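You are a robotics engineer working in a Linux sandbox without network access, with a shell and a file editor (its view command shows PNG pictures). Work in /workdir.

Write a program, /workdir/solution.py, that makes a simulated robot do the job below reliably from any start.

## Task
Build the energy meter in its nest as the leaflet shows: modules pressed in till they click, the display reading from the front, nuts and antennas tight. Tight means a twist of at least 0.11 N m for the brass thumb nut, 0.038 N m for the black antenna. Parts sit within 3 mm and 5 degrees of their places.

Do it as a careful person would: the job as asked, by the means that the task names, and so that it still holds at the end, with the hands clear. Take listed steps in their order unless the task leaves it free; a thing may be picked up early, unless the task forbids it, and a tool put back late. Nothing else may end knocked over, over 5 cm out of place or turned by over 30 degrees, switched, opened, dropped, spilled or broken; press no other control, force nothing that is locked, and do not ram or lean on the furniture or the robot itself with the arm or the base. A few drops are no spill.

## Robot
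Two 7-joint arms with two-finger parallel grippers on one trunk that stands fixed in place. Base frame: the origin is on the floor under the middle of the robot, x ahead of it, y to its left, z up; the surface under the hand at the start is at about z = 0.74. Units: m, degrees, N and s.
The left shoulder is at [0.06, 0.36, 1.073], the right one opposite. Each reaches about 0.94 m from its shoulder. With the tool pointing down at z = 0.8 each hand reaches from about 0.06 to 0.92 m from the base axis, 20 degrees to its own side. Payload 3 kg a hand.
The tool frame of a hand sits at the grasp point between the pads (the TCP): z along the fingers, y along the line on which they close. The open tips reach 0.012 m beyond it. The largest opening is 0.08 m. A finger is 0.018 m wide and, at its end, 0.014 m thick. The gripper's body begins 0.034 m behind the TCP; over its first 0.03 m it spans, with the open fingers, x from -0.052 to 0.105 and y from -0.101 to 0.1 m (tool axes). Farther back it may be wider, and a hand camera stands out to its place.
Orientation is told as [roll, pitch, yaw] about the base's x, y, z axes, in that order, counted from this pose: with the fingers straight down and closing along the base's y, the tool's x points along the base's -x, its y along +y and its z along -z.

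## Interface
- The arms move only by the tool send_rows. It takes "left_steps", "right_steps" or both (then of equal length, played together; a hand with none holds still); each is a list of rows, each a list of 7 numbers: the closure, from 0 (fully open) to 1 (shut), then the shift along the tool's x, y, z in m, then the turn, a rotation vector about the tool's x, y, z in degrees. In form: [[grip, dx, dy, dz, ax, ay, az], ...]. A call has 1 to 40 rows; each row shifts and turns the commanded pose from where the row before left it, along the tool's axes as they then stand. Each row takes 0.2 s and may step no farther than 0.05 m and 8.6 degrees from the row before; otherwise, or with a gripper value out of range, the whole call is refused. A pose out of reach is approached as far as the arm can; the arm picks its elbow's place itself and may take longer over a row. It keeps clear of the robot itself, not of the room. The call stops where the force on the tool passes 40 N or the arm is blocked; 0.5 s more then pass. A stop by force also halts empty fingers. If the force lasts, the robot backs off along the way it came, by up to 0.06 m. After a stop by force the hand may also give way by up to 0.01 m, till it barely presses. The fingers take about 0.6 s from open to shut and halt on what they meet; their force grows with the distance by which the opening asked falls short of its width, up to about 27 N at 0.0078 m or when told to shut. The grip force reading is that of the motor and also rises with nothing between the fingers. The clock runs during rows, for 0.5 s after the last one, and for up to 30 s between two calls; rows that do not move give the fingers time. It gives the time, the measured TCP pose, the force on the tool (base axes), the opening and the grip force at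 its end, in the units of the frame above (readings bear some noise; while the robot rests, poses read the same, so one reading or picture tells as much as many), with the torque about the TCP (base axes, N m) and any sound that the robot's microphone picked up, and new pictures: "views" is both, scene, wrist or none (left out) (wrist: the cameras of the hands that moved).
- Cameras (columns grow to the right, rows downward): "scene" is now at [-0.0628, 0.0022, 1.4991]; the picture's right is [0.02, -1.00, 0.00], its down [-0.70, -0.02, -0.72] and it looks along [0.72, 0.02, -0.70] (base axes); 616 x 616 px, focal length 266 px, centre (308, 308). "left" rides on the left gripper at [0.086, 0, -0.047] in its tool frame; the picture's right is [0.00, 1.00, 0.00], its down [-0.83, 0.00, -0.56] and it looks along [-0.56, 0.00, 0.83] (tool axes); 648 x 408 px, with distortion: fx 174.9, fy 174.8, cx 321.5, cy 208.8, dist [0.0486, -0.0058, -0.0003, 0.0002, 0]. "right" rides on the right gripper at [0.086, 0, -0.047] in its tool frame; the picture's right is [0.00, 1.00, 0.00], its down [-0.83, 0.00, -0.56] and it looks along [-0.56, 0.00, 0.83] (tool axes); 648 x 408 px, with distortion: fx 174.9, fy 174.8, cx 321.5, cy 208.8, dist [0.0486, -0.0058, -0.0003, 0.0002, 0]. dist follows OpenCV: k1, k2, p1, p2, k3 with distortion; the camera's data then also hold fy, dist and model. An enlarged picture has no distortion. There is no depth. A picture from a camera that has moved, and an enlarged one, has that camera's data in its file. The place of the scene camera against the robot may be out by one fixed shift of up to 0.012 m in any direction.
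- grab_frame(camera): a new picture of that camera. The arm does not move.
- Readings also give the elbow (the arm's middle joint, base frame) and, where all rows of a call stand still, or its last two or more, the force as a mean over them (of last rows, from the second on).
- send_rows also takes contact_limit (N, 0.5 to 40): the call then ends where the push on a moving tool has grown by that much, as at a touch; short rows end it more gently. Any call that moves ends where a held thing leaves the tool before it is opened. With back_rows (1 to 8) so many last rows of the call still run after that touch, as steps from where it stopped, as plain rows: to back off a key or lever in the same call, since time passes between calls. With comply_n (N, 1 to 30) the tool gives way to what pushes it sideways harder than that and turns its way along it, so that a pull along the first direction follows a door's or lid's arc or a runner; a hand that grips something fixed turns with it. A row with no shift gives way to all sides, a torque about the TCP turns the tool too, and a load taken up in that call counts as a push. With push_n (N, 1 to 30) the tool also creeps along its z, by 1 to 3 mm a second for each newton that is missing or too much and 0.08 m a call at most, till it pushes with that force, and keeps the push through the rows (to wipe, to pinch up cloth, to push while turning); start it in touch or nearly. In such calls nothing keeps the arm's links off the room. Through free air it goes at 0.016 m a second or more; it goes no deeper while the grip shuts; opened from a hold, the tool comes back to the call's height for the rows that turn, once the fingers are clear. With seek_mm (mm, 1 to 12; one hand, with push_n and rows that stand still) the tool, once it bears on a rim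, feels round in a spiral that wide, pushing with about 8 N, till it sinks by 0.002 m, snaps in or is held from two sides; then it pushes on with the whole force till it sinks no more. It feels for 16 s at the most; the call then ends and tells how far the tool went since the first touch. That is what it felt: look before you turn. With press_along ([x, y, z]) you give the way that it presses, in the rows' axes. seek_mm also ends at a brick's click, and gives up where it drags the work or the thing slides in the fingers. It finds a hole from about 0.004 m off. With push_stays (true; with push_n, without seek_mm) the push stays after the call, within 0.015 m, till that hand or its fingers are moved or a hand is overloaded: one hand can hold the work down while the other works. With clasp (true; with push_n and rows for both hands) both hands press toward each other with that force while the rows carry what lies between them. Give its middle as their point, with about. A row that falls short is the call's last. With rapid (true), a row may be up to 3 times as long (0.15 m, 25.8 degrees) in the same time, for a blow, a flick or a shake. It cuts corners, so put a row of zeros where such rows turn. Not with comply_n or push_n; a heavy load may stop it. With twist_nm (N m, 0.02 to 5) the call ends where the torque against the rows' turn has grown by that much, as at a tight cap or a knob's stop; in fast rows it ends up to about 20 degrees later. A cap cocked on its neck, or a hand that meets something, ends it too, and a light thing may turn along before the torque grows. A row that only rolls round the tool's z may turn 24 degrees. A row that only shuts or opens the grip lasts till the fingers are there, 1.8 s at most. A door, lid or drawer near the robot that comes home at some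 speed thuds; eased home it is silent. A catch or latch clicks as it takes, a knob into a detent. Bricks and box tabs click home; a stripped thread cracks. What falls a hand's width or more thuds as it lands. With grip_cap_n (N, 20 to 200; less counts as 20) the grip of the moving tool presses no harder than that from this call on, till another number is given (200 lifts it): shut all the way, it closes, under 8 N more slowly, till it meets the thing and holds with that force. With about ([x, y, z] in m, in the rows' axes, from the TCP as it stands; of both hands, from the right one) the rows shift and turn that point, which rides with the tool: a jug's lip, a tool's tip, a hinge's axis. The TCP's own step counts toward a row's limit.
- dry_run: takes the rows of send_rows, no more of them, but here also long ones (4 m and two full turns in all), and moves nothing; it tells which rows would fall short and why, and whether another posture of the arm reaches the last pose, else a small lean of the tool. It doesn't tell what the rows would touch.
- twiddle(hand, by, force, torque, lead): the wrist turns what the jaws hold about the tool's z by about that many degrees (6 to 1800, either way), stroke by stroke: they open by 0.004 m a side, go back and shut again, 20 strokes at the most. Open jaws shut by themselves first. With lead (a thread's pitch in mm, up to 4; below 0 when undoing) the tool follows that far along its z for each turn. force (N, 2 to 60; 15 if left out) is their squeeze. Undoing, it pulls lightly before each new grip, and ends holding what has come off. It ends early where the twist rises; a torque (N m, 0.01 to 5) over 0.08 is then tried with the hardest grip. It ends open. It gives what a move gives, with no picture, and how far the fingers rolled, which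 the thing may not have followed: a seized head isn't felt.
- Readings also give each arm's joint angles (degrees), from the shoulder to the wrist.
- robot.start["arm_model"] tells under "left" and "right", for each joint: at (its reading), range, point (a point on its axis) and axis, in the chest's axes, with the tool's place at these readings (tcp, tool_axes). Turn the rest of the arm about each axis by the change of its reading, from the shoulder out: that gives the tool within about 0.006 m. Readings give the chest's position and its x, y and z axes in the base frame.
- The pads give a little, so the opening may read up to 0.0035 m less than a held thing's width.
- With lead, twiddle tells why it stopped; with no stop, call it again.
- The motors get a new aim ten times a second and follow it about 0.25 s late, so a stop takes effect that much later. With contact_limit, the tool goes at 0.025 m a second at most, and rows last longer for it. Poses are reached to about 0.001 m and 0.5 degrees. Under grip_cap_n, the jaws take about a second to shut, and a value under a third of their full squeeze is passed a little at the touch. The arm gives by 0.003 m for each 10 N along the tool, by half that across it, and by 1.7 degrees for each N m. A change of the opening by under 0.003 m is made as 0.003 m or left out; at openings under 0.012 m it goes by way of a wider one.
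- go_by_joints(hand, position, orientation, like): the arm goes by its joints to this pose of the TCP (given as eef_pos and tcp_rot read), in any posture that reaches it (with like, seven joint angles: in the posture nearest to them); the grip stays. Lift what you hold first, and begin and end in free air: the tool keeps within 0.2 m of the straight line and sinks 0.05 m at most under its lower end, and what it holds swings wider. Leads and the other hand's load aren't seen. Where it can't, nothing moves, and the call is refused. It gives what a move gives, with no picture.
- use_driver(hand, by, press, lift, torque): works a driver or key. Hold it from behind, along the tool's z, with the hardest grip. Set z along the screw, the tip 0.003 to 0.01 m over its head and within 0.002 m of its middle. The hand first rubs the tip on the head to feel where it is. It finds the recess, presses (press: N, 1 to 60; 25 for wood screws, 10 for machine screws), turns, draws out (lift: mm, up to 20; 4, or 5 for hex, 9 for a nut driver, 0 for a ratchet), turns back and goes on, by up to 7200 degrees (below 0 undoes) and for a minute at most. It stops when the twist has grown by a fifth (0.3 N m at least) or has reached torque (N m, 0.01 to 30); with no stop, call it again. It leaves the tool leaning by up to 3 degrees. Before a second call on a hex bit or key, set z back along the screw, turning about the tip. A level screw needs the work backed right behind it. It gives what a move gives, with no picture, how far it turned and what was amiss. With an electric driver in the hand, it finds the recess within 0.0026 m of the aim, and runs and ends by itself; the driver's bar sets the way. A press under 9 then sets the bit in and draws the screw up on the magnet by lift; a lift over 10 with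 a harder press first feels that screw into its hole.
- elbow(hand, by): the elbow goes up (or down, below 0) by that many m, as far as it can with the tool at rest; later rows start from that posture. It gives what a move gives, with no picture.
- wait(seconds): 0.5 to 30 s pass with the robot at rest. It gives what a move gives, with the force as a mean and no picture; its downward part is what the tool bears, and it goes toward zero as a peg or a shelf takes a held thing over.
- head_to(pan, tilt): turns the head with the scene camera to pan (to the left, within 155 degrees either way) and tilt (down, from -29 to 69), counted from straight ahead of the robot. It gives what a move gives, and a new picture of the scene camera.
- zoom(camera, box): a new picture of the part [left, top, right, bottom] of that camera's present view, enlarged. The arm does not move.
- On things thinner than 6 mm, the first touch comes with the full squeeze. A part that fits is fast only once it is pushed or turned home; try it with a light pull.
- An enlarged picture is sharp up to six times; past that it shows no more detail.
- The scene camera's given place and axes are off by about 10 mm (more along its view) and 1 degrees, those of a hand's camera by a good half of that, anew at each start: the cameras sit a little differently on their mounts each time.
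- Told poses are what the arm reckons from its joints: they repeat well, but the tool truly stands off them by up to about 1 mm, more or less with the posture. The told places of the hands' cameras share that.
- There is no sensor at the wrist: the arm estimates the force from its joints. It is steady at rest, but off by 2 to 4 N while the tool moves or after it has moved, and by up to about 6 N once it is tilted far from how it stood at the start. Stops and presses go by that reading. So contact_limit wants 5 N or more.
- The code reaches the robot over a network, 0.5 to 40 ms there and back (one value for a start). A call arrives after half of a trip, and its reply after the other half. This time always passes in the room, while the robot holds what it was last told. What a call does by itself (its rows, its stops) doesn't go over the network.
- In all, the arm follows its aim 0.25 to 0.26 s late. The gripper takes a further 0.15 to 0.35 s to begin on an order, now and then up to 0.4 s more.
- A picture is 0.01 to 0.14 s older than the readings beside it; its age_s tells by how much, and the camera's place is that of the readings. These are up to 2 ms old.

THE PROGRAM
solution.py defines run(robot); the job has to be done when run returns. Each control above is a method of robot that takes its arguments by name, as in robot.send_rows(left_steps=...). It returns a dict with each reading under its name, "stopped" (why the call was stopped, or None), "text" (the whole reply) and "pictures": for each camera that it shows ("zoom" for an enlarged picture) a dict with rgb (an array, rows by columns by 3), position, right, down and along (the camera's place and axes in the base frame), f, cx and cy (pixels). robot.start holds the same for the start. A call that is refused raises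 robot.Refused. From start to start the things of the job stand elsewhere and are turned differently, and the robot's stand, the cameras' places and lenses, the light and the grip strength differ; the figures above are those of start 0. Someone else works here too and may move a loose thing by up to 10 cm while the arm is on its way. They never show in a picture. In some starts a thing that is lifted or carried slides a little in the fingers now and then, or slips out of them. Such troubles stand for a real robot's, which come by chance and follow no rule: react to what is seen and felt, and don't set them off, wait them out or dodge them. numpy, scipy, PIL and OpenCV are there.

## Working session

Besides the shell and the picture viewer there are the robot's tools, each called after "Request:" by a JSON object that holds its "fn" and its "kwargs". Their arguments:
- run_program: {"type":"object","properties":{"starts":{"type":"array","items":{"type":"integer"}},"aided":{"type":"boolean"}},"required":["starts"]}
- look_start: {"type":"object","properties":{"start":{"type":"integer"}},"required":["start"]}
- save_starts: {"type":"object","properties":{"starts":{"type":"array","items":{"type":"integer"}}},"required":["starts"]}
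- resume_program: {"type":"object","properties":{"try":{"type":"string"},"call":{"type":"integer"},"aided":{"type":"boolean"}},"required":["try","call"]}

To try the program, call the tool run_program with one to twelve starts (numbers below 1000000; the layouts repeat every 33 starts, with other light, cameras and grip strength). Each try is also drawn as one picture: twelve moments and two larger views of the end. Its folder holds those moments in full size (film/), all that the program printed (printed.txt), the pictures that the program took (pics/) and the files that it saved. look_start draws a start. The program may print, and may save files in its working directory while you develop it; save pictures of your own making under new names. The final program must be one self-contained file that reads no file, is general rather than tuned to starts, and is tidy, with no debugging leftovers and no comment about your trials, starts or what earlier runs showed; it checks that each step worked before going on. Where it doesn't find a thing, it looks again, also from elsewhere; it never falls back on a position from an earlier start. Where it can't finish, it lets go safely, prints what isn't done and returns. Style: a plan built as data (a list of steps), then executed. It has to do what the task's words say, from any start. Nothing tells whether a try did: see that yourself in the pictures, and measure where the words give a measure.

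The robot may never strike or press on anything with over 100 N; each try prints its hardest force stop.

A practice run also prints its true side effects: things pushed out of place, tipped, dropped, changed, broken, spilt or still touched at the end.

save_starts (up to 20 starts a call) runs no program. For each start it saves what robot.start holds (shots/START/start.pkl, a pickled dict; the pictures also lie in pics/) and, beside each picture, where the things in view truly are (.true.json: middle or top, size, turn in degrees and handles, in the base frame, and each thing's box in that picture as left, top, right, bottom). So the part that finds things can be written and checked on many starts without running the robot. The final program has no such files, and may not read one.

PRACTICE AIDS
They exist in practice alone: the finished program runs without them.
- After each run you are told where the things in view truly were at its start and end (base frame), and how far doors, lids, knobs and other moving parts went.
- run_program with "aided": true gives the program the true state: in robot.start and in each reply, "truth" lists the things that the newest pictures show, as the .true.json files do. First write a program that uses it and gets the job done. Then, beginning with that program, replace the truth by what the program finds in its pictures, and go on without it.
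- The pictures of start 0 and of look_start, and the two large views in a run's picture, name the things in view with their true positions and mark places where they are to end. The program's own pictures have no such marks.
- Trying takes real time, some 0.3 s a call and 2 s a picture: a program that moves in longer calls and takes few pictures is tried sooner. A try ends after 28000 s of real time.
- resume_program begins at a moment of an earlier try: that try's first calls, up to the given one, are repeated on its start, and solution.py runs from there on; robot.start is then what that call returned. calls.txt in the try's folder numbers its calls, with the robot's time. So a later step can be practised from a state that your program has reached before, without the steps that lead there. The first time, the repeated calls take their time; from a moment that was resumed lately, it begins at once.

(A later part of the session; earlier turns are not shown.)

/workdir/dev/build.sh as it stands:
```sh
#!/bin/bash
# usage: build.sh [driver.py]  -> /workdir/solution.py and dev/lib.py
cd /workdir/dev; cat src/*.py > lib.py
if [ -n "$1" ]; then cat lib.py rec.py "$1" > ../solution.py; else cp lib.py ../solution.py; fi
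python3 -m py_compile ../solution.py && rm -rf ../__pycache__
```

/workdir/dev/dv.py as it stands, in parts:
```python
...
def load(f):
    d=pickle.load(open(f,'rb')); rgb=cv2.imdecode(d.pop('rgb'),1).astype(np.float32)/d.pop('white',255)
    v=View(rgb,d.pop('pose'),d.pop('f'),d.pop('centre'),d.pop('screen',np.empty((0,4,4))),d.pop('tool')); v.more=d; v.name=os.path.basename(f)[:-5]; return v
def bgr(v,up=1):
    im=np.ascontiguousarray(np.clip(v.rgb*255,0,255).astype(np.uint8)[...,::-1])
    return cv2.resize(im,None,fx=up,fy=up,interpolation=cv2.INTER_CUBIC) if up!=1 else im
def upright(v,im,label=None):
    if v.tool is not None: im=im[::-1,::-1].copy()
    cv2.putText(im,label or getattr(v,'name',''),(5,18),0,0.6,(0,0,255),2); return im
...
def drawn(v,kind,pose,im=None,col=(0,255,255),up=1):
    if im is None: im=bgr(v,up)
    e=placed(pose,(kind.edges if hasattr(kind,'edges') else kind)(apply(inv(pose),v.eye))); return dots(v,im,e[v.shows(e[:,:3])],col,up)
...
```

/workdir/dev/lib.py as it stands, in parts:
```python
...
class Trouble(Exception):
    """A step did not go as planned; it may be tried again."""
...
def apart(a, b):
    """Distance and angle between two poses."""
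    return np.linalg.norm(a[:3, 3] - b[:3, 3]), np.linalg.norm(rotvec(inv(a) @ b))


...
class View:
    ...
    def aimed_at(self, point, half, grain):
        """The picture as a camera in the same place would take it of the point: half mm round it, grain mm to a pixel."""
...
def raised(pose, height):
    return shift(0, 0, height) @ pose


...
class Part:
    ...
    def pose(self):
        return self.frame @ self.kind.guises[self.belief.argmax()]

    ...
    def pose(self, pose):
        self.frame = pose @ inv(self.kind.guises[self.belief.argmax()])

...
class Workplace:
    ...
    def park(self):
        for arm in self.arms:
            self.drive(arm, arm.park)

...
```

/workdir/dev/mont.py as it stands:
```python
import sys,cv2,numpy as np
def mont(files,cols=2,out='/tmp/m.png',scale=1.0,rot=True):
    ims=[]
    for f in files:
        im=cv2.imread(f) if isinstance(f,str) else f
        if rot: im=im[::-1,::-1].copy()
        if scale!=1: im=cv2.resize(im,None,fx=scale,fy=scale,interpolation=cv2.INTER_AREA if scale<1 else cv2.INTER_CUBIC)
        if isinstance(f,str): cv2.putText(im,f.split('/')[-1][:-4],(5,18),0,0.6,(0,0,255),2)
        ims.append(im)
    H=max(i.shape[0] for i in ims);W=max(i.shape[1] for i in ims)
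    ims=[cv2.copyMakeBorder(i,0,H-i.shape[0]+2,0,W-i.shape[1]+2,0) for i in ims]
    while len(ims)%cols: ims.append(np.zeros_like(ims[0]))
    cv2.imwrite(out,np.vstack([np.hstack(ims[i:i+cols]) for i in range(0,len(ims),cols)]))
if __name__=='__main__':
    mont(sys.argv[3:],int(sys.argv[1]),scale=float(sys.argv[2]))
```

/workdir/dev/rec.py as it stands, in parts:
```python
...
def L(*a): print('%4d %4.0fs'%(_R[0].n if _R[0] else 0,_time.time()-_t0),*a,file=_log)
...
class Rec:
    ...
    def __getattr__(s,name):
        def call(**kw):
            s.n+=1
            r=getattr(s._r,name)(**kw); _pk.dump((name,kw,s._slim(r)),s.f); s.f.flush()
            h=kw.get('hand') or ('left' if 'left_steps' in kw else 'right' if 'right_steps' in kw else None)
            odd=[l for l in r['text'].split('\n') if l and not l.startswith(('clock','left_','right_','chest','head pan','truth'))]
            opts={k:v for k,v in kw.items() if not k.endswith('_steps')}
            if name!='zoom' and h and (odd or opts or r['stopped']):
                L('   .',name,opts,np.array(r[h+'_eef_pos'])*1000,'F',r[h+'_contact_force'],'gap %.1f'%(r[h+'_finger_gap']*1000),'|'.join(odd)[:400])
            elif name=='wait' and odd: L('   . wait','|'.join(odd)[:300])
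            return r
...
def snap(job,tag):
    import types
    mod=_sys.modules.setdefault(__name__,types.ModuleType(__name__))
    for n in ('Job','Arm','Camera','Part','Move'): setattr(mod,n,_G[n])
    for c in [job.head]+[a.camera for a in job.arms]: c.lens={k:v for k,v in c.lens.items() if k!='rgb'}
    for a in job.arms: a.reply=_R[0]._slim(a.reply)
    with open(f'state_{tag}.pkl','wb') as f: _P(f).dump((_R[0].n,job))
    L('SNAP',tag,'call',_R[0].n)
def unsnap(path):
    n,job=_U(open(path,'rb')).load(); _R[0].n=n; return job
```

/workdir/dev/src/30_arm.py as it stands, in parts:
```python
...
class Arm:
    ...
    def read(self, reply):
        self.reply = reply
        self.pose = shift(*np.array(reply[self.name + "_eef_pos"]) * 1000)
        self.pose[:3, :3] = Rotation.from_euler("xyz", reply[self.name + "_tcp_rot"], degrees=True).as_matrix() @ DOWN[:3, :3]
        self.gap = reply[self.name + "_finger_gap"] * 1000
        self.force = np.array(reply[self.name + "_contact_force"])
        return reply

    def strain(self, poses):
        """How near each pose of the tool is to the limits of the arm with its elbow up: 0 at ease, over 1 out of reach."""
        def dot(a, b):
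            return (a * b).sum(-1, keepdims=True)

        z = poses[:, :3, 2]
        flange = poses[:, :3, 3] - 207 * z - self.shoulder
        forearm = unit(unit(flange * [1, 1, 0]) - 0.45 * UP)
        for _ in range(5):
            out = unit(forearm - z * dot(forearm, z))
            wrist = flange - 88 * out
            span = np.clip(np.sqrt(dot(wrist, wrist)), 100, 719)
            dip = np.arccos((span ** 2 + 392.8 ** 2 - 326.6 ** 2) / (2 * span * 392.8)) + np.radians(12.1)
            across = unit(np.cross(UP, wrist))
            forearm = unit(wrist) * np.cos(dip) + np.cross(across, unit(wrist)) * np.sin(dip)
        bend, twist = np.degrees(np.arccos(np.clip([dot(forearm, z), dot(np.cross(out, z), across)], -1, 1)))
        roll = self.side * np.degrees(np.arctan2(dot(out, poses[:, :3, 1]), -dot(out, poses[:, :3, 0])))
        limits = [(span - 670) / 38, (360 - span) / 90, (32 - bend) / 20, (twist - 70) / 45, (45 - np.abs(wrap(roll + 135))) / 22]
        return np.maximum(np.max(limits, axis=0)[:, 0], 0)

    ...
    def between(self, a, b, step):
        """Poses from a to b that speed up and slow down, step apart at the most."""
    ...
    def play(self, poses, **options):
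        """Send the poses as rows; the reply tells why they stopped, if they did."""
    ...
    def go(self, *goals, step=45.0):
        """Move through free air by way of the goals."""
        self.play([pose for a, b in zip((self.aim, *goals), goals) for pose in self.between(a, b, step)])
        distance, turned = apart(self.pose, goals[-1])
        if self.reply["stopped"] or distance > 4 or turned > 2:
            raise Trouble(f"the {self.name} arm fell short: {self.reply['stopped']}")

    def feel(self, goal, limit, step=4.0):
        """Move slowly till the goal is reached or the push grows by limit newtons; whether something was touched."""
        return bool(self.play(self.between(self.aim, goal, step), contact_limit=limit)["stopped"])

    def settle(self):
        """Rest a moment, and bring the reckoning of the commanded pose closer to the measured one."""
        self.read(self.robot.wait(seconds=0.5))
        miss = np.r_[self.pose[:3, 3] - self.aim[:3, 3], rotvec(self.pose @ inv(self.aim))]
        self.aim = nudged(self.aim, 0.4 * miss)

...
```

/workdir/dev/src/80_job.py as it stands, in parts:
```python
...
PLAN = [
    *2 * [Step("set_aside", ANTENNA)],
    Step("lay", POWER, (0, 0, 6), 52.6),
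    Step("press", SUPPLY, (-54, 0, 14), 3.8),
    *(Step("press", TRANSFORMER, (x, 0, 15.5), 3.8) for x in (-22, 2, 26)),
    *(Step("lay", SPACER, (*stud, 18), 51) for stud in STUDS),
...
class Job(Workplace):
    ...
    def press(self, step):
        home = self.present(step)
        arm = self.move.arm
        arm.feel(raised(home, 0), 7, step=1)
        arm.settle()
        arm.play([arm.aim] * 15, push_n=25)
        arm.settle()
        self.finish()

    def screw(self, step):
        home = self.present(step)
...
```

Request:
{"fn": "run_program", "kwargs": {"starts": [0,8]}}

```text
start 0: the program ran to its end; ended at 205 s after 114 calls; force stops 0; side effects: none; picture: runs/010_start0/film.png
truly, at the start (base frame, m): green power board middle [0.735, 0.22, 0.765], turned -90.0 degrees; purple logic board middle [0.599, 0.212, 0.76], turned 33.0 degrees; white meter cover middle [0.505, 0.0, 0.753], turned 59.0 degrees; cream spacer middle [0.473, -0.211, 0.752], turned -94.0 degrees; cream spacer middle [0.835, -0.285, 0.752], turned 55.0 degrees; cream spacer middle [0.674, -0.352, 0.76], turned -150.0 degrees; cream spacer middle [0.714, -0.331, 0.76], turned -146.0 degrees; black supply module middle [0.747, -0.175, 0.756], turned -90.0 degrees; blue transformer middle [0.781, 0.034, 0.755], turned 16.0 degrees; blue transformer middle [0.545, -0.375, 0.749], turned -119.0 degrees; blue transformer middle [0.635, -0.286, 0.755], turned 115.0 degrees; display module middle [0.674, -0.176, 0.754], turned -54.0 degrees; brown radio module middle [0.68, -0.265, 0.754], turned -90.0 degrees; brass thumb nut middle [0.56, -0.165, 0.754], turned -90.0 degrees; brass thumb nut middle [0.56, -0.217, 0.754], turned -90.0 degrees;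 brass thumb nut middle [0.56, -0.269, 0.754], turned -90.0 degrees
truly, at the end (base frame, m): green power board middle [0.646, -0.01, 0.77], turned -90.0 degrees; purple logic board middle [0.599, 0.212, 0.76], turned 33.0 degrees; white meter cover middle [0.505, 0.0, 0.753], turned 59.0 degrees; cream spacer middle [0.473, -0.211, 0.752], turned -94.0 degrees; cream spacer middle [0.835, -0.285, 0.752], turned 55.0 degrees; cream spacer middle [0.674, -0.352, 0.76], turned -150.0 degrees; cream spacer middle [0.714, -0.331, 0.76], turned -146.0 degrees; black supply module middle [0.646, 0.044, 0.772], turned -90.0 degrees; blue transformer middle [0.781, 0.034, 0.755], turned 16.0 degrees; blue transformer middle [0.545, -0.375, 0.749], turned -119.0 degrees; blue transformer middle [0.635, -0.286, 0.755], turned 119.0 degrees; display module middle [0.674, -0.176, 0.754], turned -54.0 degrees; brown radio module middle [0.68, -0.265, 0.754], turned -90.0 degrees; brass thumb nut middle [0.56, -0.165, 0.754], turned -90.0 degrees; brass thumb nut middle [0.56, -0.217, 0.754], turned -90.0 degrees; brass thumb nut middle [0.56, -0.269, 0.754], turned -90.0 degrees

start 8: the program ran to its end; ended at 96 s after 45 calls; force stops 0; side effects: em antenna is still touched; picture: runs/010_start8/film.png
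truly, at the start (base frame, m): green power board middle [0.735, 0.27, 0.765], turned -90.0 degrees; purple logic board middle [0.642, 0.33, 0.761], turned 93.0 degrees; white meter cover middle [0.555, 0.068, 0.757], turned -90.0 degrees; cream spacer middle [0.692, -0.277, 0.76], turned -169.0 degrees; cream spacer middle [0.631, -0.328, 0.752], turned 49.0 degrees; cream spacer middle [0.779, -0.271, 0.76], turned 65.0 degrees; cream spacer middle [0.769, -0.322, 0.746], turned 179.0 degrees; black supply module middle [0.747, -0.125, 0.756], turned -90.0 degrees; blue transformer middle [0.597, -0.248, 0.755], turned 126.0 degrees; blue transformer middle [0.45, -0.277, 0.747], turned 75.0 degrees; blue transformer middle [0.806, -0.087, 0.749], turned -31.0 degrees; display module middle [0.68, -0.145, 0.754], turned -90.0 degrees; brown radio module middle [0.68, -0.215, 0.754], turned -90.0 degrees; brass thumb nut middle [0.568, -0.097, 0.754], turned 128.0 degrees; brass thumb nut middle [0.56, -0.167, 0.754], turned -90.0 degrees; brass thumb nut middle [0.56, -0.219, 0.754], turned -90.0 degrees
truly, at the end (base frame, m): green power board middle [0.735, 0.27, 0.765], turned -90.0 degrees; purple logic board middle [0.642, 0.33, 0.761], turned 93.0 degrees; white meter cover middle [0.555, 0.068, 0.757], turned -90.0 degrees; cream spacer middle [0.692, -0.277, 0.76], turned -169.0 degrees; cream spacer middle [0.631, -0.328, 0.752], turned 49.0 degrees; cream spacer middle [0.779, -0.271, 0.76], turned 65.0 degrees; cream spacer middle [0.769, -0.322, 0.746], turned 179.0 degrees; black supply module middle [0.747, -0.125, 0.756], turned -90.0 degrees; blue transformer middle [0.597, -0.248, 0.755], turned 126.0 degrees; blue transformer middle [0.45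, -0.277, 0.747], turned 75.0 degrees; blue transformer middle [0.806, -0.087, 0.749], turned -31.0 degrees; display module middle [0.68, -0.145, 0.754], turned -90.0 degrees; brown radio module middle [0.68, -0.215, 0.754], turned -90.0 degrees; brass thumb nut middle [0.568, -0.097, 0.754], turned 128.0 degrees; brass thumb nut middle [0.56, -0.167, 0.754], turned -90.0 degrees; brass thumb nut middle [0.56, -0.219, 0.754], turned -90.0 degrees
```

```bash
cd /workdir/runs; cut -c1-260 010_start0/log.txt; tail -22 010_start8/log.txt | cut -c1-220
```

```text
   1    2s    . send_rows {} [519.8 199.9 999.7] F [-1.7, 0.4, 0.3] gap 80.1 left joints allow a turn about the tool's z of: [220.0, -100.0]
   2    3s    . send_rows {} [ 520.1  199.8 1000. ] F [-0.8, 0.5, 0.6] gap 80.1 left joints allow a turn about the tool's z of: [220.0, -100.0]
   5    6s    . send_rows {} [ 520.1  199.8 1000.1] F [-0.9, 0.4, 0.7] gap 24.4 left joints allow a turn about the tool's z of: [220.0, -100.0]
   7    8s   fit calibrate None 0.99 [ 2.5 -7.8  3.7] y-0.2 t0.3 moved [ 2.47 -7.83  3.7 ] [-0.01  0.32 -0.2 ]
   8   10s    . send_rows {} [ 379.8  480.  1000.5] F [0.7, -0.3, -0.4] gap 24.4 left joints allow a turn about the tool's z of: [240.0, -190.0]
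   9   11s    . send_rows {} [ 519.8 -200.3 1000.3] F [0.0, -0.9, -0.5] gap 80.1 right joints allow a turn about the tool's z of: [100.0, -230.0]
  10   13s    . send_rows {} [ 519.8 -200.4 1000.3] F [0.0, -1.1, -0.4] gap 80.1 right joints allow a turn about the tool's z of: [100.0, -230.0]
  13   17s    . send_rows {} [ 519.8 -200.4 1000.2] F [0.1, -1.1, -0.3] gap 24.1 right joints allow a turn about the tool's z of: [100.0, -230.0]
  15   19s   fit calibrate None 1.00 [ 3.4 -3.1 11. ] y0.2 t0.1 moved [ 3.43 -3.15 10.96] [0.05 0.04 0.15]
  16   22s    . send_rows {} [ 379.5 -479.9 1000.1] F [-0.6, 0.1, 0.7] gap 24.1 right joints allow a turn about the tool's z of: [190.0, -240.0]
  18   23s   fit find_mat BENCH 0.79 [638.3  -8.3 754.1] y0.2 t0.4 moved [-24.12  16.77  14.14] [-0.21  0.3  -0.03]
  19   26s    . send_rows {} [ 638.4   18.  1019.8] F [1.6, 1.3, -0.5] gap 24.4 left joints allow a turn about the tool's z of: [160.0, -190.0]
  21   29s   fit find_nest NEST 0.94 [644.5 -10.9 756.8] y-90.1 t0.0 moved [ 0.16 -0.57 -0.22] [-0.    0.   -0.27]
  22   32s    . send_rows {} [ 379.4  479.8 1000.2] F [1.3, -1.4, 0.0] gap 24.4 left joints allow a turn about the tool's z of: [240.0, -190.0]
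  23   35s    . send_rows {} [ 638.4  -35.  1019.5] F [-1.2, -0.2, -0.8] gap 24.1 right joints allow a turn about the tool's z of: [180.0, -160.0]
  25   37s   fit find_nest NEST 0.90 [645.4 -10.7 756.6] y-89.9 t0.0 moved [-0.89 -0.34 -0.38] [-0.    0.   -0.14]
  26   39s    . send_rows {} [ 380.4 -480.8 1000.3] F [-0.3, 0.0, -0.3] gap 24.1 right joints allow a turn about the tool's z of: [190.0, -240.0]
  32   49s   detect power board 6s 0.43
  32   54s   detect logic board 4s 0.46
  32   62s   detect cover 8s 0.74 0.60 0.59
  32   64s   detect transformer 3s 0.87 0.82 0.66 0.66
  32   65s   detect thumb nut 1s 0.75 0.69 0.67 0.62
  32   68s   detect antenna 3s 0.87 0.81 0.26 0.21
  32   75s   detect supply module 7s 0.77 0.25 0.20
  32   89s   detect display 14s 0.81 0.66 0.58
  32   95s   detect radio module 5s 0.75 0.51 0.50
  32   99s   detect spacer 4s 0.86 0.81 0.68 0.67 0.62 0.58
  32   99s leaflet -20.0 bench [645.  -10.8 739.7] y-0.1 t0.0
  32   99s SNAP 0 call 32
  32   99s STEP 0 set_aside antenna
  33  123s    . send_rows {} [728.9  16.3 876.9] F [-0.1, -0.1, -1.3] gap 24.4 left joints allow a turn about the tool's z of: [260.0, -100.0]
  35  125s   locate antenna 0.65 [744.9  17.  785.7] y0.0 t0.1 off [ 4.13 -0.15 -0.02]
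  35  126s   plan 1s right [743.7  12.7 803.4] [ 75.  -12.    0.1] > [320.9 289.6 795.4] [ -0. -12.   0.] w 11.8 last True cost 1.1
  36  131s    . send_rows {} [379.2 479.4 999.4] F [0.3, -0.3, 0.3] gap 24.4 left joints allow a turn about the tool's z of: [240.0, -190.0]
  37  136s    . send_rows {} [744.2  13.4 844.3] F [-0.5, -0.3, 0.2] gap 18.2 right joints allow a turn about the tool's z of: [190.0, -180.0]
  39  138s   refine antenna 0.89 [744.7  17.  786.5] y0.0 t0.0 moved [-0.23  0.    0.79] match 0.76
  40  138s    . send_rows {} [743.8  12.9 841.5] F [-0.3, -0.7, 0.8] gap 18.2 right joints allow a turn about the tool's z of: [190.0, -180.0]
  41  142s    . send_rows {'contact_limit': 9} [743.9  12.3 804.8] F [-0.3, -0.6, 1.1] gap 18.2 right joints allow a turn about the tool's z of: [190.0, -180.0]
  43  145s    . send_rows {} [743.9  12.2 805. ] F [-0.2, -0.5, 1.0] gap 10.1 right joints allow a turn about the tool's z of: [190.0, -180.0]
  44  148s    . send_rows {} [743.6  12.1 828.9] F [-0.4, -0.4, -0.7] gap 10.1 right joints allow a turn about the tool's z of: [190.0, -180.0]
  45  157s    . send_rows {} [321.  288.  816.2] F [-0.9, -0.4, 0.7] gap 10.1 right joints allow a turn about the tool's z of: [50.0, -310.0]
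  47  160s   fit check_hold ANTENNA 0.35 [325.2 288.  798.8] y0.0 t0.6 moved [-0.43 -0.11 -0.64] [ 0.02 -0.58 -0.  ]
  48  164s    . send_rows {'contact_limit': 6} [320.1 289.2 796.8] F [-1.8, -0.4, 2.8] gap 10.1 right joints allow a turn about the tool's z of: [60.0, -310.0]
  49  166s    . send_rows {} [320.1 289.  794.8] F [-0.4, -0.5, 0.2] gap 18.2 right joints allow a turn about the tool's z of: [60.0, -310.0]
  50  168s    . send_rows {} [320.4 289.5 820.5] F [0.7, -0.9, -1.4] gap 18.2 right joints allow a turn about the tool's z of: [50.0, -310.0]
  50  168s SNAP 1 call 50
  50  168s STEP 1 set_aside antenna
  51  171s    . send_rows {} [731.2 -38.5 877. ] F [-2.1, 0.8, -0.2] gap 18.2 right joints allow a turn about the tool's z of: [110.0, -250.0]
  53  174s   locate antenna 0.73 [744.3 -37.1 785.8] y0.0 t0.1 off [2.09 1.15 0.1 ]
  53  174s   plan 1s right [744.4 -37.1 817.8] [ 0.   0.1 -0. ] > [325.1 109.6 809.7] [105.   0.   0.] w 11.8 last True cost 1.0
  54  176s    . send_rows {} [743.9 -37.4 857.7] F [0.5, -1.0, 0.3] gap 18.2 right joints allow a turn about the tool's z of: [110.0, -250.0]
  56  177s   refine antenna 0.68 [743.9 -37.5 786.6] y0.0 t0.0 moved [-0.41 -0.39  0.78] match 0.74
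  57  178s    . send_rows {} [744.5 -37.3 855.8] F [-0.8, -0.2, 0.2] gap 18.2 right joints allow a turn about the tool's z of: [110.0, -250.0]
  58  180s    . send_rows {'contact_limit': 9} [744.3 -37.1 818.5] F [-0.4, -0.2, 0.2] gap 18.2 right joints allow a turn about the tool's z of: [110.0, -250.0]
  60  183s    . send_rows {} [744.3 -37.2 818.6] F [-0.7, -0.3, 0.3] gap 10.1 right joints allow a turn about the tool's z of: [110.0, -250.0]
  61  185s    . send_rows {} [744.3 -37.3 843.4] F [0.3, -0.5, -1.2] gap 10.1 right joints allow a turn about the tool's z of: [110.0, -250.0]
  62  190s    . send_rows {} [325.1 109.6 830.4] F [-1.1, 0.2, 0.0] gap 10.1 right joints allow a turn about the tool's z of: [200.0, -200.0]
  64  192s   fit check_hold ANTENNA 1.00 [325.4 109.2 798.5] y105.0 t0.6 moved [-0.02  0.21  0.01] [-0.02 -0.37 -0.  ]
  65  195s    . send_rows {'contact_limit': 6} [324.8 110.  810.6] F [-0.8, -1.0, 3.2] gap 10.1 right joints allow a turn about the tool's z of: [200.0, -200.0]
  66  197s    . send_rows {} [324.6 109.9 809.1] F [-0.9, 0.1, 1.2] gap 17.9 right joints allow a turn about the tool's z of: [200.0, -200.0]
  67  198s    . send_rows {} [324.4 109.7 834.3] F [-0.4, -1.1, -1.2] gap 17.9 right joints allow a turn about the tool's z of: [200.0, -200.0]
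  67  198s SNAP 2 call 67
  67  198s STEP 2 lay power board
  68  201s    . send_rows {} [ 380.5 -480.9  999.2] F [0.5, -0.3, -1.1] gap 17.9 right joints allow a turn about the tool's z of: [190.0, -240.0]
  69  203s    . send_rows {} [744.8 218.7 919.1] F [-0.6, 0.2, 0.2] gap 24.4 left joints allow a turn about the tool's z of: [240.0, -130.0]
  71  205s   locate power board 0.32 [734.9 219.1 758.3] y-90.0 t0.2 off [-0.77 -0.33  3.38]
  71  205s   plan 0s left [734.9 234.1 766.1] [-90.   -0.1  -0.2] > [645.    4.2 770.5] [-90.1  -0.    0. ] w 56 last True cost 1.3
  72  208s    . send_rows {} [734.9 234.1 806. ] F [-0.1, 0.9, -0.3] gap 62.2 left joints allow a turn about the tool's z of: [160.0, -220.0]
  74  209s   refine power board 0.88 [734.6 219.3 758.6] y-90.0 t0.0 moved [-0.34  0.16  0.25] match 0.25
  75  210s    . send_rows {} [735.  234.1 803.8] F [0.4, 1.3, -0.3] gap 62.2 left joints allow a turn about the tool's z of: [160.0, -220.0]
  76  212s    . send_rows {'contact_limit': 9} [734.8 234.8 766.1] F [0.4, 0.6, 0.5] gap 62.2 left joints allow a turn about the tool's z of: [160.0, -220.0]
  78  217s    . send_rows {} [734.8 234.8 766.3] F [0.3, 0.8, 0.5] gap 54.9 left joints allow a turn about the tool's z of: [160.0, -220.0]
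  79  219s    . send_rows {} [734.5 234.2 791. ] F [0.9, 0.3, -1.2] gap 54.9 left joints allow a turn about the tool's z of: [160.0, -220.0]
  80  222s    . send_rows {} [645.5   4.5 828.2] F [-1.2, -1.1, -0.7] gap 54.9 left joints allow a turn about the tool's z of: [180.0, -200.0]
  82  225s   fit check_hold POWER 0.75 [645.  -10.4 820.4] y-90.3 t0.1 moved [0.09 0.08 0.06] [ 0.06 -0.05 -0.02]
  83  225s   fit present NEST 0.96 [644.7 -10.6 756.7] y-90.0 t0.0 moved [-0.21  0.14  0.03] [ 0.   -0.    0.02]
  84  226s    . send_rows {} [644.3   3.8 827. ] F [0.7, -0.1, -0.4] gap 54.9 left joints allow a turn about the tool's z of: [180.0, -200.0]
  86  230s    . send_rows {'contact_limit': 10} [644.9   4.7 819.1] F [-0.6, 0.6, -1.1] gap 54.9 left joints allow a turn about the tool's z of: [180.0, -200.0]
  87  234s    . send_rows {'contact_limit': 10} [645.6   4.6 771.2] F [0.3, -0.3, 3.4] gap 54.9 left joints allow a turn about the tool's z of: [180.0, -200.0]
  89  238s    . send_rows {} [645.3   4.9 769.5] F [0.9, -0.2, 0.6] gap 61.9 left joints allow a turn about the tool's z of: [180.0, -200.0]
  90  239s    . send_rows {} [645.    4.7 794.7] F [-0.8, -0.4, -0.8] gap 61.9 left joints allow a turn about the tool's z of: [180.0, -200.0]
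  90  239s SNAP 3 call 90
  90  239s STEP 3 press supply module
  91  242s    . send_rows {} [ 379.9  479.4 1000.3] F [-0.3, -0.7, 0.6] gap 61.9 left joints allow a turn about the tool's z of: [240.0, -190.0]
  92  245s    . send_rows {} [ 774.5 -174.9  849.4] F [-0.3, -0.9, 0.1] gap 17.9 right joints allow a turn about the tool's z of: [120.0, -240.0]
  94  247s   locate supply module 0.75 [ 746.3 -174.3  755.8] y89.8 t0.0 off [5.61 0.8  0.07]
  94  248s   mark [[0.52, 0.92], [0.65, 0.92], [-0.16, -0.93], [0.02, -0.93]] [-0.62  0.21  0.    0.  ]
  94  248s   plan 0s right [ 746.3 -174.3  770.3] [89.8 -0.   0. ] > [645.2  43.4 785.1] [90.1  0.1  0. ] w 34.0 last True cost 1.6
  95  251s    . send_rows {} [ 746.5 -174.5  809.2] F [0.1, 0.6, 0.3] gap 40.0 right joints allow a turn about the tool's z of: [210.0, -160.0]
  97  252s   refine supply module 0.81 [ 747.4 -174.4  755.9] y-90.0 t0.0 moved [ 1.14 -0.04  0.11] match 0.91
  97  253s   mark [[0.5, 0.75], [0.68, 0.75], [0.2, -0.8], [0.12, -0.8]] [-1.07  0.56  0.    0.  ]
  98  254s    . send_rows {} [ 747.5 -174.   807. ] F [-0.4, 0.1, 0.2] gap 40.0 right joints allow a turn about the tool's z of: [210.0, -160.0]
  99  256s    . send_rows {'contact_limit': 9} [ 747.7 -174.4  770.6] F [-0.2, -1.3, 1.0] gap 40.0 right joints allow a turn about the tool's z of: [210.0, -160.0]
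 101  259s    . send_rows {} [ 747.6 -174.4  770.5] F [-0.4, -1.1, 1.1] gap 33.3 right joints allow a turn about the tool's z of: [210.0, -160.0]
 102  261s    . send_rows {} [ 747.4 -174.6  794.4] F [0.0, -1.0, -0.5] gap 33.3 right joints allow a turn about the tool's z of: [210.0, -160.0]
 103  265s    . send_rows {} [645.4  44.  792.9] F [0.0, -0.4, 1.2] gap 33.3 right joints allow a turn about the tool's z of: [190.0, -180.0]
 105  268s   fit check_hold SUPPLY 0.78 [645.7  44.  778.6] y-90.0 t1.1 moved [-0.38 -0.28 -0.11] [-0.05 -1.17 -0.01]
 106  269s   fit present POWER 0.86 [646.1 -10.2 763.6] y-89.8 t0.1 moved [0.84 0.38 0.12] [0.   0.   0.07]
 107  270s    . send_rows {} [645.6  44.  793. ] F [0.0, -0.7, 0.6] gap 33.3 right joints allow a turn about the tool's z of: [190.0, -180.0]
 109  275s    . send_rows {'contact_limit': 7} [646.1  44.3 787.1] F [-1.2, -0.1, 4.3] gap 33.3 right joints allow a turn about the tool's z of: [190.0, -180.0]
 111  286s    . send_rows {'push_n': 25} [646.4  44.4 785.7] F [-8.4, -5.3, 24.8] gap 33.3 right joints allow a turn about the tool's z of: [190.0, -180.0]|heard: snap
 113  291s    . send_rows {} [647.5  44.6 785.1] F [0.0, -1.2, 0.5] gap 40.3 right joints allow a turn about the tool's z of: [190.0, -180.0]
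 114  293s    . send_rows {} [645.6  43.3 798.1] F [0.2, -0.7, -0.9] gap 40.3 right joints allow a turn about the tool's z of: [190.0, -180.0]
 114  293s Traceback (most recent call last):
  File "solution.py", line 1528, in run
    getattr(job,step.action)(step)
    ~~~~~~~~~~~~~~~~~~~~~~~~^^^^^^
  File "solution.py", line 1433, in press
    self.finish()
    ~~~~~~~~~~~^^
  File "solution.py", line 1402, in finish
    self.release()
    ~~~~~~~~~~~~^^
  File "solution.py", line 1349, in release
    arm.go(raised(arm.aim, 25), step=10)
    ~~~~~~^^^^^^^^^^^^^^^^^^^^^^^^^^^^^^
  File "solution.py", line 513, in go
    raise Trouble(f"the {self.name} arm fell short: {self.reply['stopped']}")
<run_path>.Trouble: the right arm fell short: None

  44  149s    . send_rows {} [738.3  64.4 839.3] F [-0.9, -0.6, 1.2] gap 10.3 right joints allow a turn about the tool's z of: [310.0, -50.0]
  45  155s    . send_rows {} [362.  310.9 899.6] F [-1.5, -1.9, -1.0] gap 10.3 right hand out of reach, approached as far as the arm can: row 16 (row 16: the arm would meet the other arm; short by 0.013 m and 1.0 degrees
  45  155s Traceback (most recent call last):
  File "solution.py", line 1528, in run
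    getattr(job,step.action)(step)
    ~~~~~~~~~~~~~~~~~~~~~~~~^^^^^^
  File "solution.py", line 1414, in set_aside
    self.set_down(self.move.goal)
    ~~~~~~~~~~~~~^^^^^^^^^^^^^^^^
  File "solution.py", line 1353, in set_down
    self.travel(arm, raised(goal @ self.move.grasp, 20))
    ~~~~~~~~~~~^^^^^^^^^^^^^^^^^^^^^^^^^^^^^^^^^^^^^^^^^
  File "solution.py", line 1150, in travel
    self.drive(arm, goal)
    ~~~~~~~~~~^^^^^^^^^^^
  File "solution.py", line 1156, in drive
    arm.go(*route(arm, goal, np.concatenate([HAND, fingers(arm.gap), *load]), self.obstacles()))
    ~~~~~~^^^^^^^^^^^^^^^^^^^^^^^^^^^^^^^^^^^^^^^^^^^^^^^^^^^^^^^^^^^^^^^^^^^^^^^^^^^^^^^^^^^^^^
  File "solution.py", line 513, in go
    raise Trouble(f"the {self.name} arm fell short: {self.reply['stopped']}")
<run_path>.Trouble: the right arm fell short: None
```

```bash
cd /workdir/dev; cat > calls.py <<'E'
import pickle,sys,numpy as np
np.set_printoptions(precision=1,suppress=True,linewidth=200)
def calls(run):
    f=open(f'/workdir/runs/{run}/calls.pkl','rb'); out=[]
    while True:
        try: out.append(pickle.load(f))
        except EOFError: return out
if __name__=='__main__':
    C=calls(sys.argv[1]); h=sys.argv[2]
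    for i in range(int(sys.argv[3]),int(sys.argv[4])+1):
        n,kw,r=C[i]; rows=kw.get(h+'_steps'); o={k:v for k,v in kw.items() if not k.endswith('_steps')}
        if n=='zoom': continue
        print(i,n,o,(len(rows),np.sum(rows,0)[1:4]*1000,np.sum(rows,0)[4:]) if rows else '','t',r['clock'],np.array(r[h+'_eef_pos'])*1000,r[h+'_tcp_rot'],'F',r[h+'_contact_force'],r[h+'_ft_torque'],'gap',r[h+'_finger_gap'],r[h+'_grasp_force'],r['stopped'])
        if len(sys.argv)>5: print('    ',[l for l in r['text'].split('\n') if not l.startswith(('left_','right_','ch','cl','head'))],[k for k in r if not k.startswith(('left_','right_','ch','cl','head'))])
E
python3 calls.py 010_start0 right 107 114 v
```

```text
107 send_rows {} (1, array([-0.1, -0.4,  0.7]), array([ 0.1,  1.2, -0.1])) t 193.2 [645.6  44.  793. ] [0.0, 0.7, 89.9] F [0.0, -0.7, 0.6] [0.15, 0.02, 0.04] gap 0.0333 27.0 None
     ["right joints allow a turn about the tool's z of: [190.0, -180.0]"] ['stopped', 'text', "right joints allow a turn about the tool's z of", 'pictures']
108 wait {'seconds': 0.5}  t 194.2 [645.6  44.1 793.2] [-0.1, 0.7, 89.9] F [-0.1, -0.9, 0.7] [0.15, 0.01, 0.04] gap 0.0333 26.6 None
     [] ['stopped', 'text', 'pictures']
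109 send_rows {'contact_limit': 7} (10, array([ 0.1, -0.1,  7.8]), array([-0. ,  0.1, -0.1])) t 196.7 [646.1  44.3 787.1] [-0.2, 1.1, 90.4] F [-1.2, -0.1, 4.3] [0.26, -0.05, 0.12] gap 0.0333 27.2 None
     ["right joints allow a turn about the tool's z of: [190.0, -180.0]"] ['stopped', 'text', "right joints allow a turn about the tool's z of", 'pictures']
110 wait {'seconds': 0.5}  t 197.7 [646.2  44.1 787.1] [-0.1, 1.0, 90.4] F [-1.0, -0.1, 4.3] [0.25, -0.03, 0.13] gap 0.0333 27.6 None
     [] ['stopped', 'text', 'pictures']
111 send_rows {'push_n': 25} (15, array([0., 0., 0.]), array([0., 0., 0.])) t 201.2 [646.4  44.4 785.7] [-0.2, 0.9, 90.3] F [-8.4, -5.3, 24.8] [0.11, 0.21, 0.02] gap 0.0333 26.7 None
     ["right joints allow a turn about the tool's z of: [190.0, -180.0]", 'heard: snap'] ['stopped', 'text', "right joints allow a turn about the tool's z of", 'heard', 'pictures']
112 wait {'seconds': 0.5}  t 202.2 [646.4  44.5 785.7] [-0.2, 0.9, 90.3] F [-8.5, -5.3, 24.6] [0.14, 0.19, 0.01] gap 0.0333 27.2 None
     [] ['stopped', 'text', 'pictures']
113 send_rows {} (3, array([0., 0., 0.]), array([0., 0., 0.])) t 203.9 [647.5  44.6 785.1] [-0.1, 0.7, 90.3] F [0.0, -1.2, 0.5] [0.19, -0.04, -0.03] gap 0.0403 0.0 None
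     ["right joints allow a turn about the tool's z of: [190.0, -180.0]"] ['stopped', 'text', "right joints allow a turn about the tool's z of", 'pictures']
114 send_rows {} (5, array([  0.4,  -0.1, -25. ]), array([0., 0., 0.])) t 205.5 [645.6  43.3 798.1] [-0.1, 1.0, 90.2] F [0.2, -0.7, -0.9] [0.14, 0.03, -0.02] gap 0.0403 0.1 None
     ["right joints allow a turn about the tool's z of: [190.0, -180.0]"] ['stopped', 'text', "right joints allow a turn about the tool's z of", 'pictures']
```

```bash
cd /workdir/dev; cat > ov.py <<'E'
"""ov.py RUN COLS SIZE sel...   sel: call numbers a-b, tag or KIND names (all must match); 'raw' = no dots, 'wide' = whole picture"""
from dv import *
def fits(run):
    f=open(f'/workdir/runs/{run}/fits.pkl','rb'); out=[]
    while True:
        try: out.append(pickle.load(f))
        except (EOFError,pickle.UnpicklingError): return out
def views(run,r):
    vs=[load(f'/workdir/runs/{run}/{n}.view') for n in r['views']]
    for v,s in zip(vs,r['screens']): v.screen=s.astype(float)
    return vs
def tile(v,k,pose,size,label,raw=False,margin=1.25):
    p=v.aimed_at(pose[:3,3],k.radius*margin,k.radius*margin*2/size); return upright(v,bgr(p) if raw else drawn(p,k,pose),label)
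if __name__=='__main__':
    sel=sys.argv[4:]; ims=[]; size=int(sys.argv[3])
    for run in sys.argv[1].split(','):
      for r in fits(run):
        rng=[s for s in sel if s[0].isdigit()]; tags=[s for s in sel if s.islower() and s not in('raw','wide','last')]; kinds=[s for s in sel if s.isupper()]
        if rng and not any(int(s.split('-')[0])<=r['n']<=int(s.split('-')[-1]) for s in rng): continue
        if tags and r['tag'] not in tags or kinds and r['kind'] not in kinds or r['kind'] in (None,'BENCH'): continue
        for v in views(run,r)[-1 if 'last' in sel else 0:]:
            k=getattr(lib,r['kind']); lab=f"{r['n']} {r['tag'][:6]} {r['share']:.2f}"
            ims.append(cv2.resize(upright(v,bgr(v) if 'raw' in sel else drawn(v,k,r['pose']),lab),None,fx=size/v.rgb.shape[1],fy=size/v.rgb.shape[1]) if 'wide' in sel else tile(v,k,r['pose'],size,lab,'raw' in sel))
    mont(ims,int(sys.argv[2]),rot=False); print(len(ims))
E
./p ov.py 010_start0 3 600 47 71-106 wide last
python3 - <<'E'
p='/workdir/dev/rec.py'; s=open(p).read()
s=s.replace("'left_','right_','chest'","'left_','right_','left joints','right joints','chest'")
open(p,'w').write(s)
p='/workdir/dev/src/30_arm.py'; s=open(p).read()
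old=s[s.index('        self.play([pose for a, b in zip((self.aim'):s.index('    def feel(')]
s=s.replace(old,'''        for way in (goals, goals[-1:]):
            if self.play([pose for a, b in zip((self.aim, *way), way) for pose in self.between(a, b, step)])["stopped"]:
                raise Trouble(f"the {self.name} arm was stopped: {self.reply['stopped']}")
            distance, turned = apart(self.pose, goals[-1])
            if distance < 4 and turned < 2:
                return
            if distance > 20:
                break
        raise Trouble(f"the {self.name} arm fell short")

''')
s=s.replace('''        limits = [(span''','''        crowding = np.linalg.norm(poses[:, :2, 3] - self.park[:2, 3] * [1, -1], axis=1, keepdims=True)
        limits = [(400 - crowding) / 150, (span''').replace('''(twist - 70) / 45, (45''','''(twist - 70) / 45,
                  (45''')
open(p,'w').write(s)
p='/workdir/dev/src/80_job.py'; s=open(p).read()
s=s.replace('''        arm.play([arm.aim] * 15, push_n=25)
        arm.settle()
''','''        arm.play([arm.aim] * 15, push_n=25)
        arm.play([raised(arm.aim, h) for h in (3, 6, 8, 8)])
        arm.settle()
        arm.aim = arm.pose.copy()
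''')
open(p,'w').write(s)
E
cat > d_res.py <<'E'
def run(robot):
    robot=Rec(robot); job=unsnap('/workdir/runs/@RUN@/state_@I@.pkl')
    try:
        for i,step in list(enumerate(PLAN))[@I@:@J@]:
            snap(job,i); L('STEP',i,step.action,step.kind.name)
            getattr(job,step.action)(step)
        snap(job,i+1); job.park()
    except Exception: L(_tb.format_exc()[-900:])
E
cat > res.sh <<'E'
#!/bin/bash
# res.sh RUN I J [driver]: build a program that resumes at step I of RUN and stops before J
cd /workdir/dev; sed "s/@RUN@/$1/; s/@I@/$2/g; s/@J@/$3/" ${4:-d_res.py} > /tmp/drv.py; ./build.sh /tmp/drv.py; grep "SNAP $2 " ../runs/$1/log.txt
E
chmod +x res.sh; ./res.sh 010_start0 3 21; tail -5 ../runs/010_start0/calls.txt | cut -c1-150; sed -n '89,92p' ../runs/010_start0/calls.txt | cut -c1-100
```

```text
9
  90  239s SNAP 3 call 90
110 197.7 s wait
111 201.2 s send_rows
112 202.2 s wait
113 203.9 s send_rows
114 205.5 s send_rows
89 163.9 s send_rows
90 165.4 s send_rows
91 169.4 s send_rows
92 172.9 s send_rows
```

View /tmp/m.png

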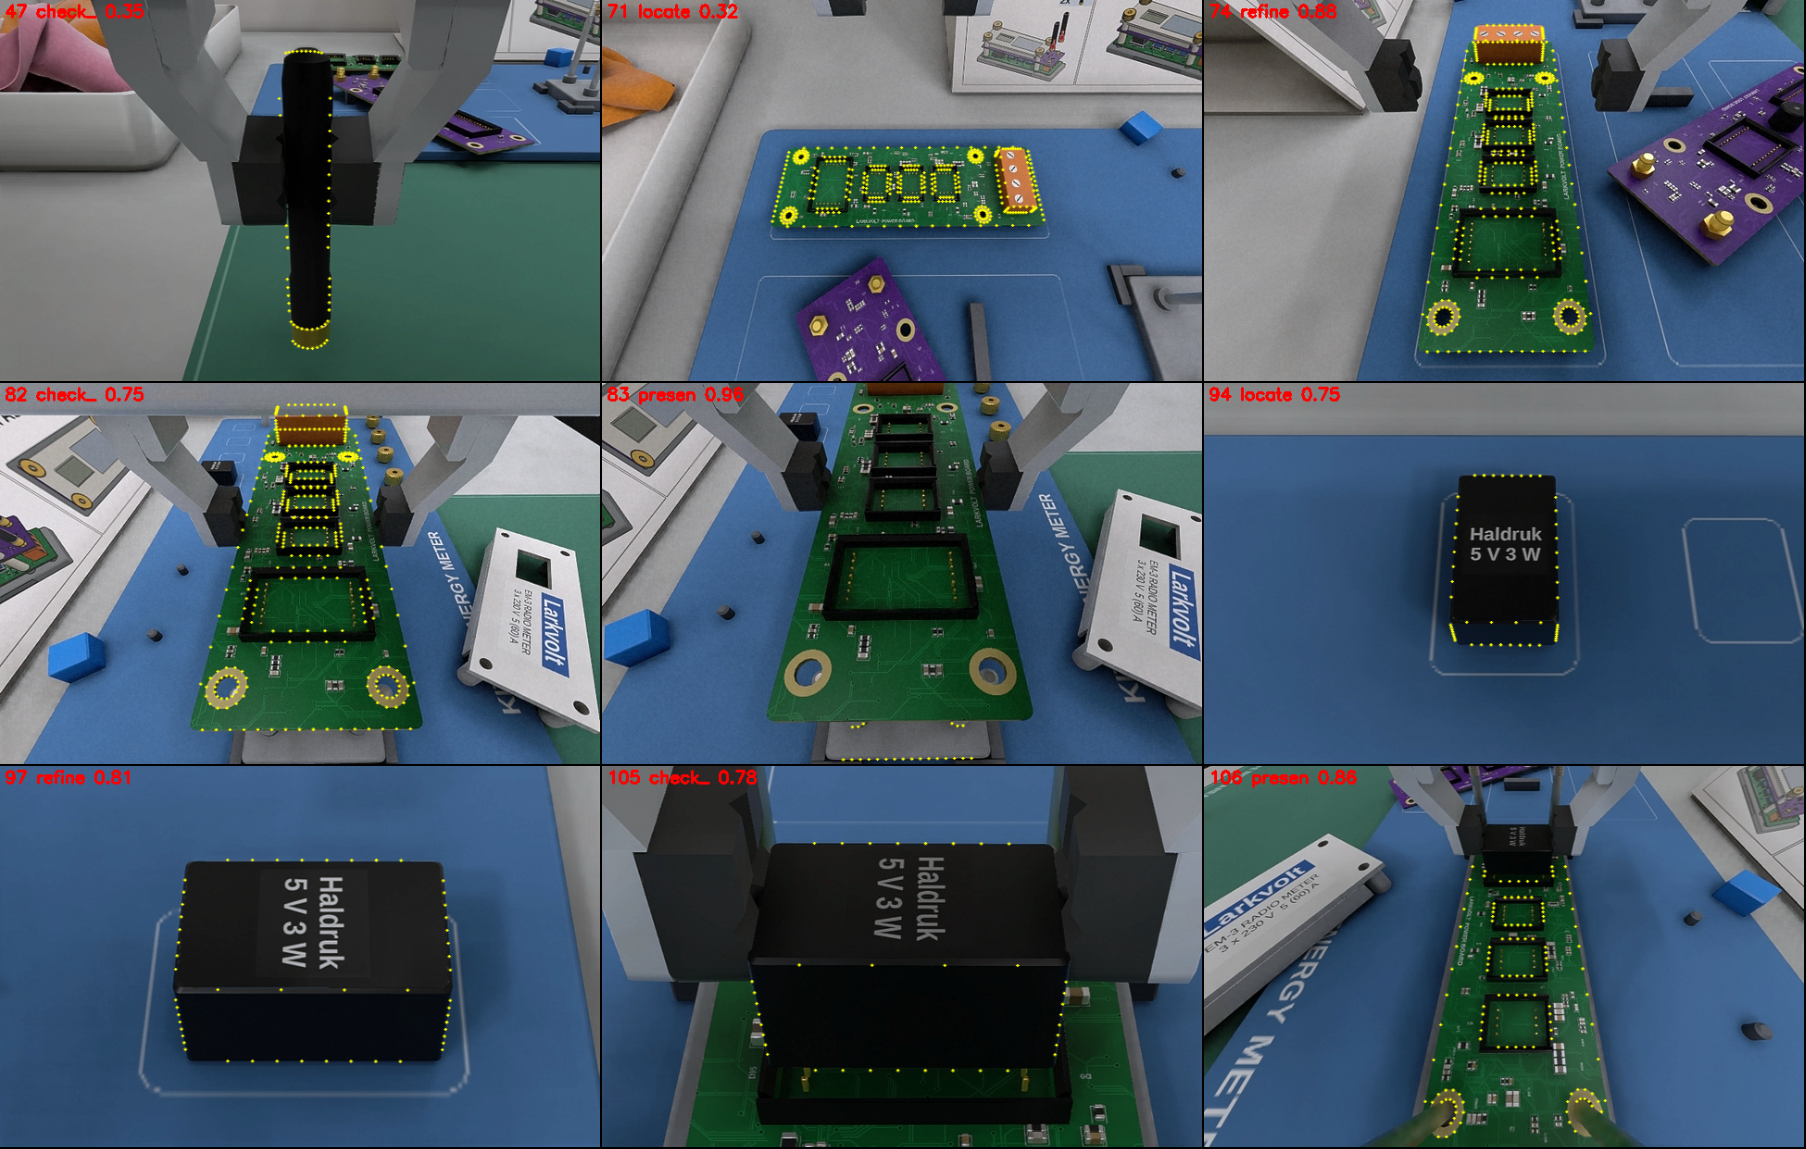

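Request:
{"fn": "resume_program", "kwargs": {"try": "010_start0", "call": 90}}

```text
start 0: the program ran to its end; ended at 217 s after 30 calls; force stops 0; side effects: none; picture: runs/011_start0/film.png
truly, at the start (base frame, m): green power board middle [0.735, 0.22, 0.765], turned -90.0 degrees; purple logic board middle [0.599, 0.212, 0.76], turned 33.0 degrees; white meter cover middle [0.505, 0.0, 0.753], turned 59.0 degrees; cream spacer middle [0.473, -0.211, 0.752], turned -94.0 degrees; cream spacer middle [0.835, -0.285, 0.752], turned 55.0 degrees; cream spacer middle [0.674, -0.352, 0.76], turned -150.0 degrees; cream spacer middle [0.714, -0.331, 0.76], turned -146.0 degrees; black supply module middle [0.747, -0.175, 0.756], turned -90.0 degrees; blue transformer middle [0.781, 0.034, 0.755], turned 16.0 degrees; blue transformer middle [0.545, -0.375, 0.749], turned -119.0 degrees; blue transformer middle [0.635, -0.286, 0.755], turned 115.0 degrees; display module middle [0.674, -0.176, 0.754], turned -54.0 degrees; brown radio module middle [0.68, -0.265, 0.754], turned -90.0 degrees; brass thumb nut middle [0.56, -0.165, 0.754], turned -90.0 degrees; brass thumb nut middle [0.56, -0.217, 0.754], turned -90.0 degrees; brass thumb nut middle [0.56, -0.269, 0.754], turned -90.0 degrees
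truly, at the end (base frame, m): green power board middle [0.646, -0.01, 0.77], turned -90.0 degrees; purple logic board middle [0.599, 0.212, 0.76], turned 33.0 degrees; white meter cover middle [0.505, 0.0, 0.753], turned 59.0 degrees; cream spacer middle [0.473, -0.211, 0.752], turned -94.0 degrees; cream spacer middle [0.835, -0.285, 0.752], turned 55.0 degrees; cream spacer middle [0.674, -0.352, 0.76], turned -150.0 degrees; cream spacer middle [0.714, -0.331, 0.76], turned -146.0 degrees; black supply module middle [0.646, 0.044, 0.772], turned -90.0 degrees; blue transformer middle [0.781, 0.034, 0.755], turned 16.0 degrees; blue transformer middle [0.545, -0.375, 0.749], turned -119.0 degrees; blue transformer middle [0.635, -0.286, 0.755], turned 119.0 degrees; display module middle [0.674, -0.176, 0.754], turned -54.0 degrees; brown radio module middle [0.68, -0.265, 0.754], turned -90.0 degrees; brass thumb nut middle [0.56, -0.165, 0.754], turned -90.0 degrees; brass thumb nut middle [0.56, -0.217, 0.754], turned -90.0 degrees; brass thumb nut middle [0.56, -0.269, 0.754], turned -90.0 degrees
```

```bash
cd /workdir/dev; tail -22 ../runs/011_start0/log.txt | cut -c1-220; python3 calls.py 011_start0 right 19 26; ./p ov.py 011_start0 3 600 115-130 wide last
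```

```text
 119  257s   mark [[0.19, -0.53], [0.03, 0.43], [0.09, -0.35], [0.21, 0.24]] [ 0.   -0.13  0.    0.  ]
 120  262s    . send_rows {} [777.3  28.6 869.3] F [0.2, 0.2, 0.3] gap 40.3 right hand out of reach, approached as far as the arm can: row 18 (row 18: the arm is stretched; short by 0.001 m and 7.0 degrees)
 120  262s esent
    self.fetch(self.choose(step.kind), target, True)
    ~~~~~~~~~~^^^^^^^^^^^^^^^^^^^^^^^^^^^^^^^^^^^^^^
  File "solution.py", line 1318, in fetch
    views = self.inspect(part)
  File "solution.py", line 1260, in inspect
    arm = self.visit([arm], part.pose[:3, 3], distance, np.degrees(np.arctan2(-top[1], -top[0])), 52, part)
  File "solution.py", line 1180, in visit
    self.travel(arm, pose)
    ~~~~~~~~~~~^^^^^^^^^^^
  File "solution.py", line 1157, in travel
    self.drive(arm, goal)
    ~~~~~~~~~~^^^^^^^^^^^
  File "solution.py", line 1163, in drive
    arm.go(*route(arm, goal, np.concatenate([HAND, fingers(arm.gap), *load]), self.obstacles()))
    ~~~~~~^^^^^^^^^^^^^^^^^^^^^^^^^^^^^^^^^^^^^^^^^^^^^^^^^^^^^^^^^^^^^^^^^^^^^^^^^^^^^^^^^^^^^^
  File "solution.py", line 520, in go
    raise Trouble(f"the {self.name} arm fell short")
<run_path>.Trouble: the right arm fell short

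19 send_rows {'contact_limit': 7} (10, array([0.3, 0. , 7.8]), array([-0. , -0. , -0.1])) t 196.4 [646.3  43.8 786.6] [-0.1, -0.6, 90.1] F [0.9, -0.6, 2.3] [0.05, -0.01, 0.19] gap 0.0333 27.6 None
20 wait {'seconds': 0.5}  t 197.4 [646.2  43.7 786.6] [-0.1, -0.6, 90.1] F [0.7, -0.7, 2.5] [0.05, -0.04, 0.17] gap 0.0333 26.8 None
21 send_rows {'push_n': 25} (15, array([0., 0., 0.]), array([0., 0., 0.])) t 200.9 [646.4  44.6 785.1] [-0.3, -0.7, 90.1] F [-5.3, -4.5, 24.5] [-0.01, 0.16, 0.18] gap 0.0333 27.1 None
22 send_rows {} (4, array([-0.1, -0. , -8. ]), array([0., 0., 0.])) t 202.3 [646.3  44.6 785.2] [-0.3, -0.7, 90.1] F [-0.5, 0.2, 10.3] [0.04, -0.03, 0.08] gap 0.0333 26.4 None
23 wait {'seconds': 0.5}  t 203.3 [646.3  44.6 785.2] [-0.3, -0.7, 90.1] F [-0.8, 0.2, 10.3] [0.05, -0.06, 0.09] gap 0.0333 26.8 None
24 send_rows {} (3, array([0., 0., 0.]), array([0., 0., 0.])) t 205.0 [646.2  44.4 785.2] [-0.1, -0.7, 90.1] F [-0.6, -0.6, 0.3] [0.1, -0.03, 0.09] gap 0.0403 0.0 None
25 send_rows {} (5, array([ -0.3,  -0.1, -25. ]), array([0., 0., 0.])) t 206.5 [646.   43.9 804.7] [-0.1, -0.7, 90.1] F [0.3, -1.0, -1.2] [0.0, 0.07, 0.01] gap 0.0403 0.1 None
26 send_rows {} (1, array([-0.8, -0.3, -5.5]), array([0.2, 0. , 0. ])) t 207.2 [645.9  44.7 810.5] [-0.1, -0.7, 90.1] F [-0.4, -0.4, -1.7] [-0.04, -0.04, -0.15] gap 0.0403 0.0 None
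1
```

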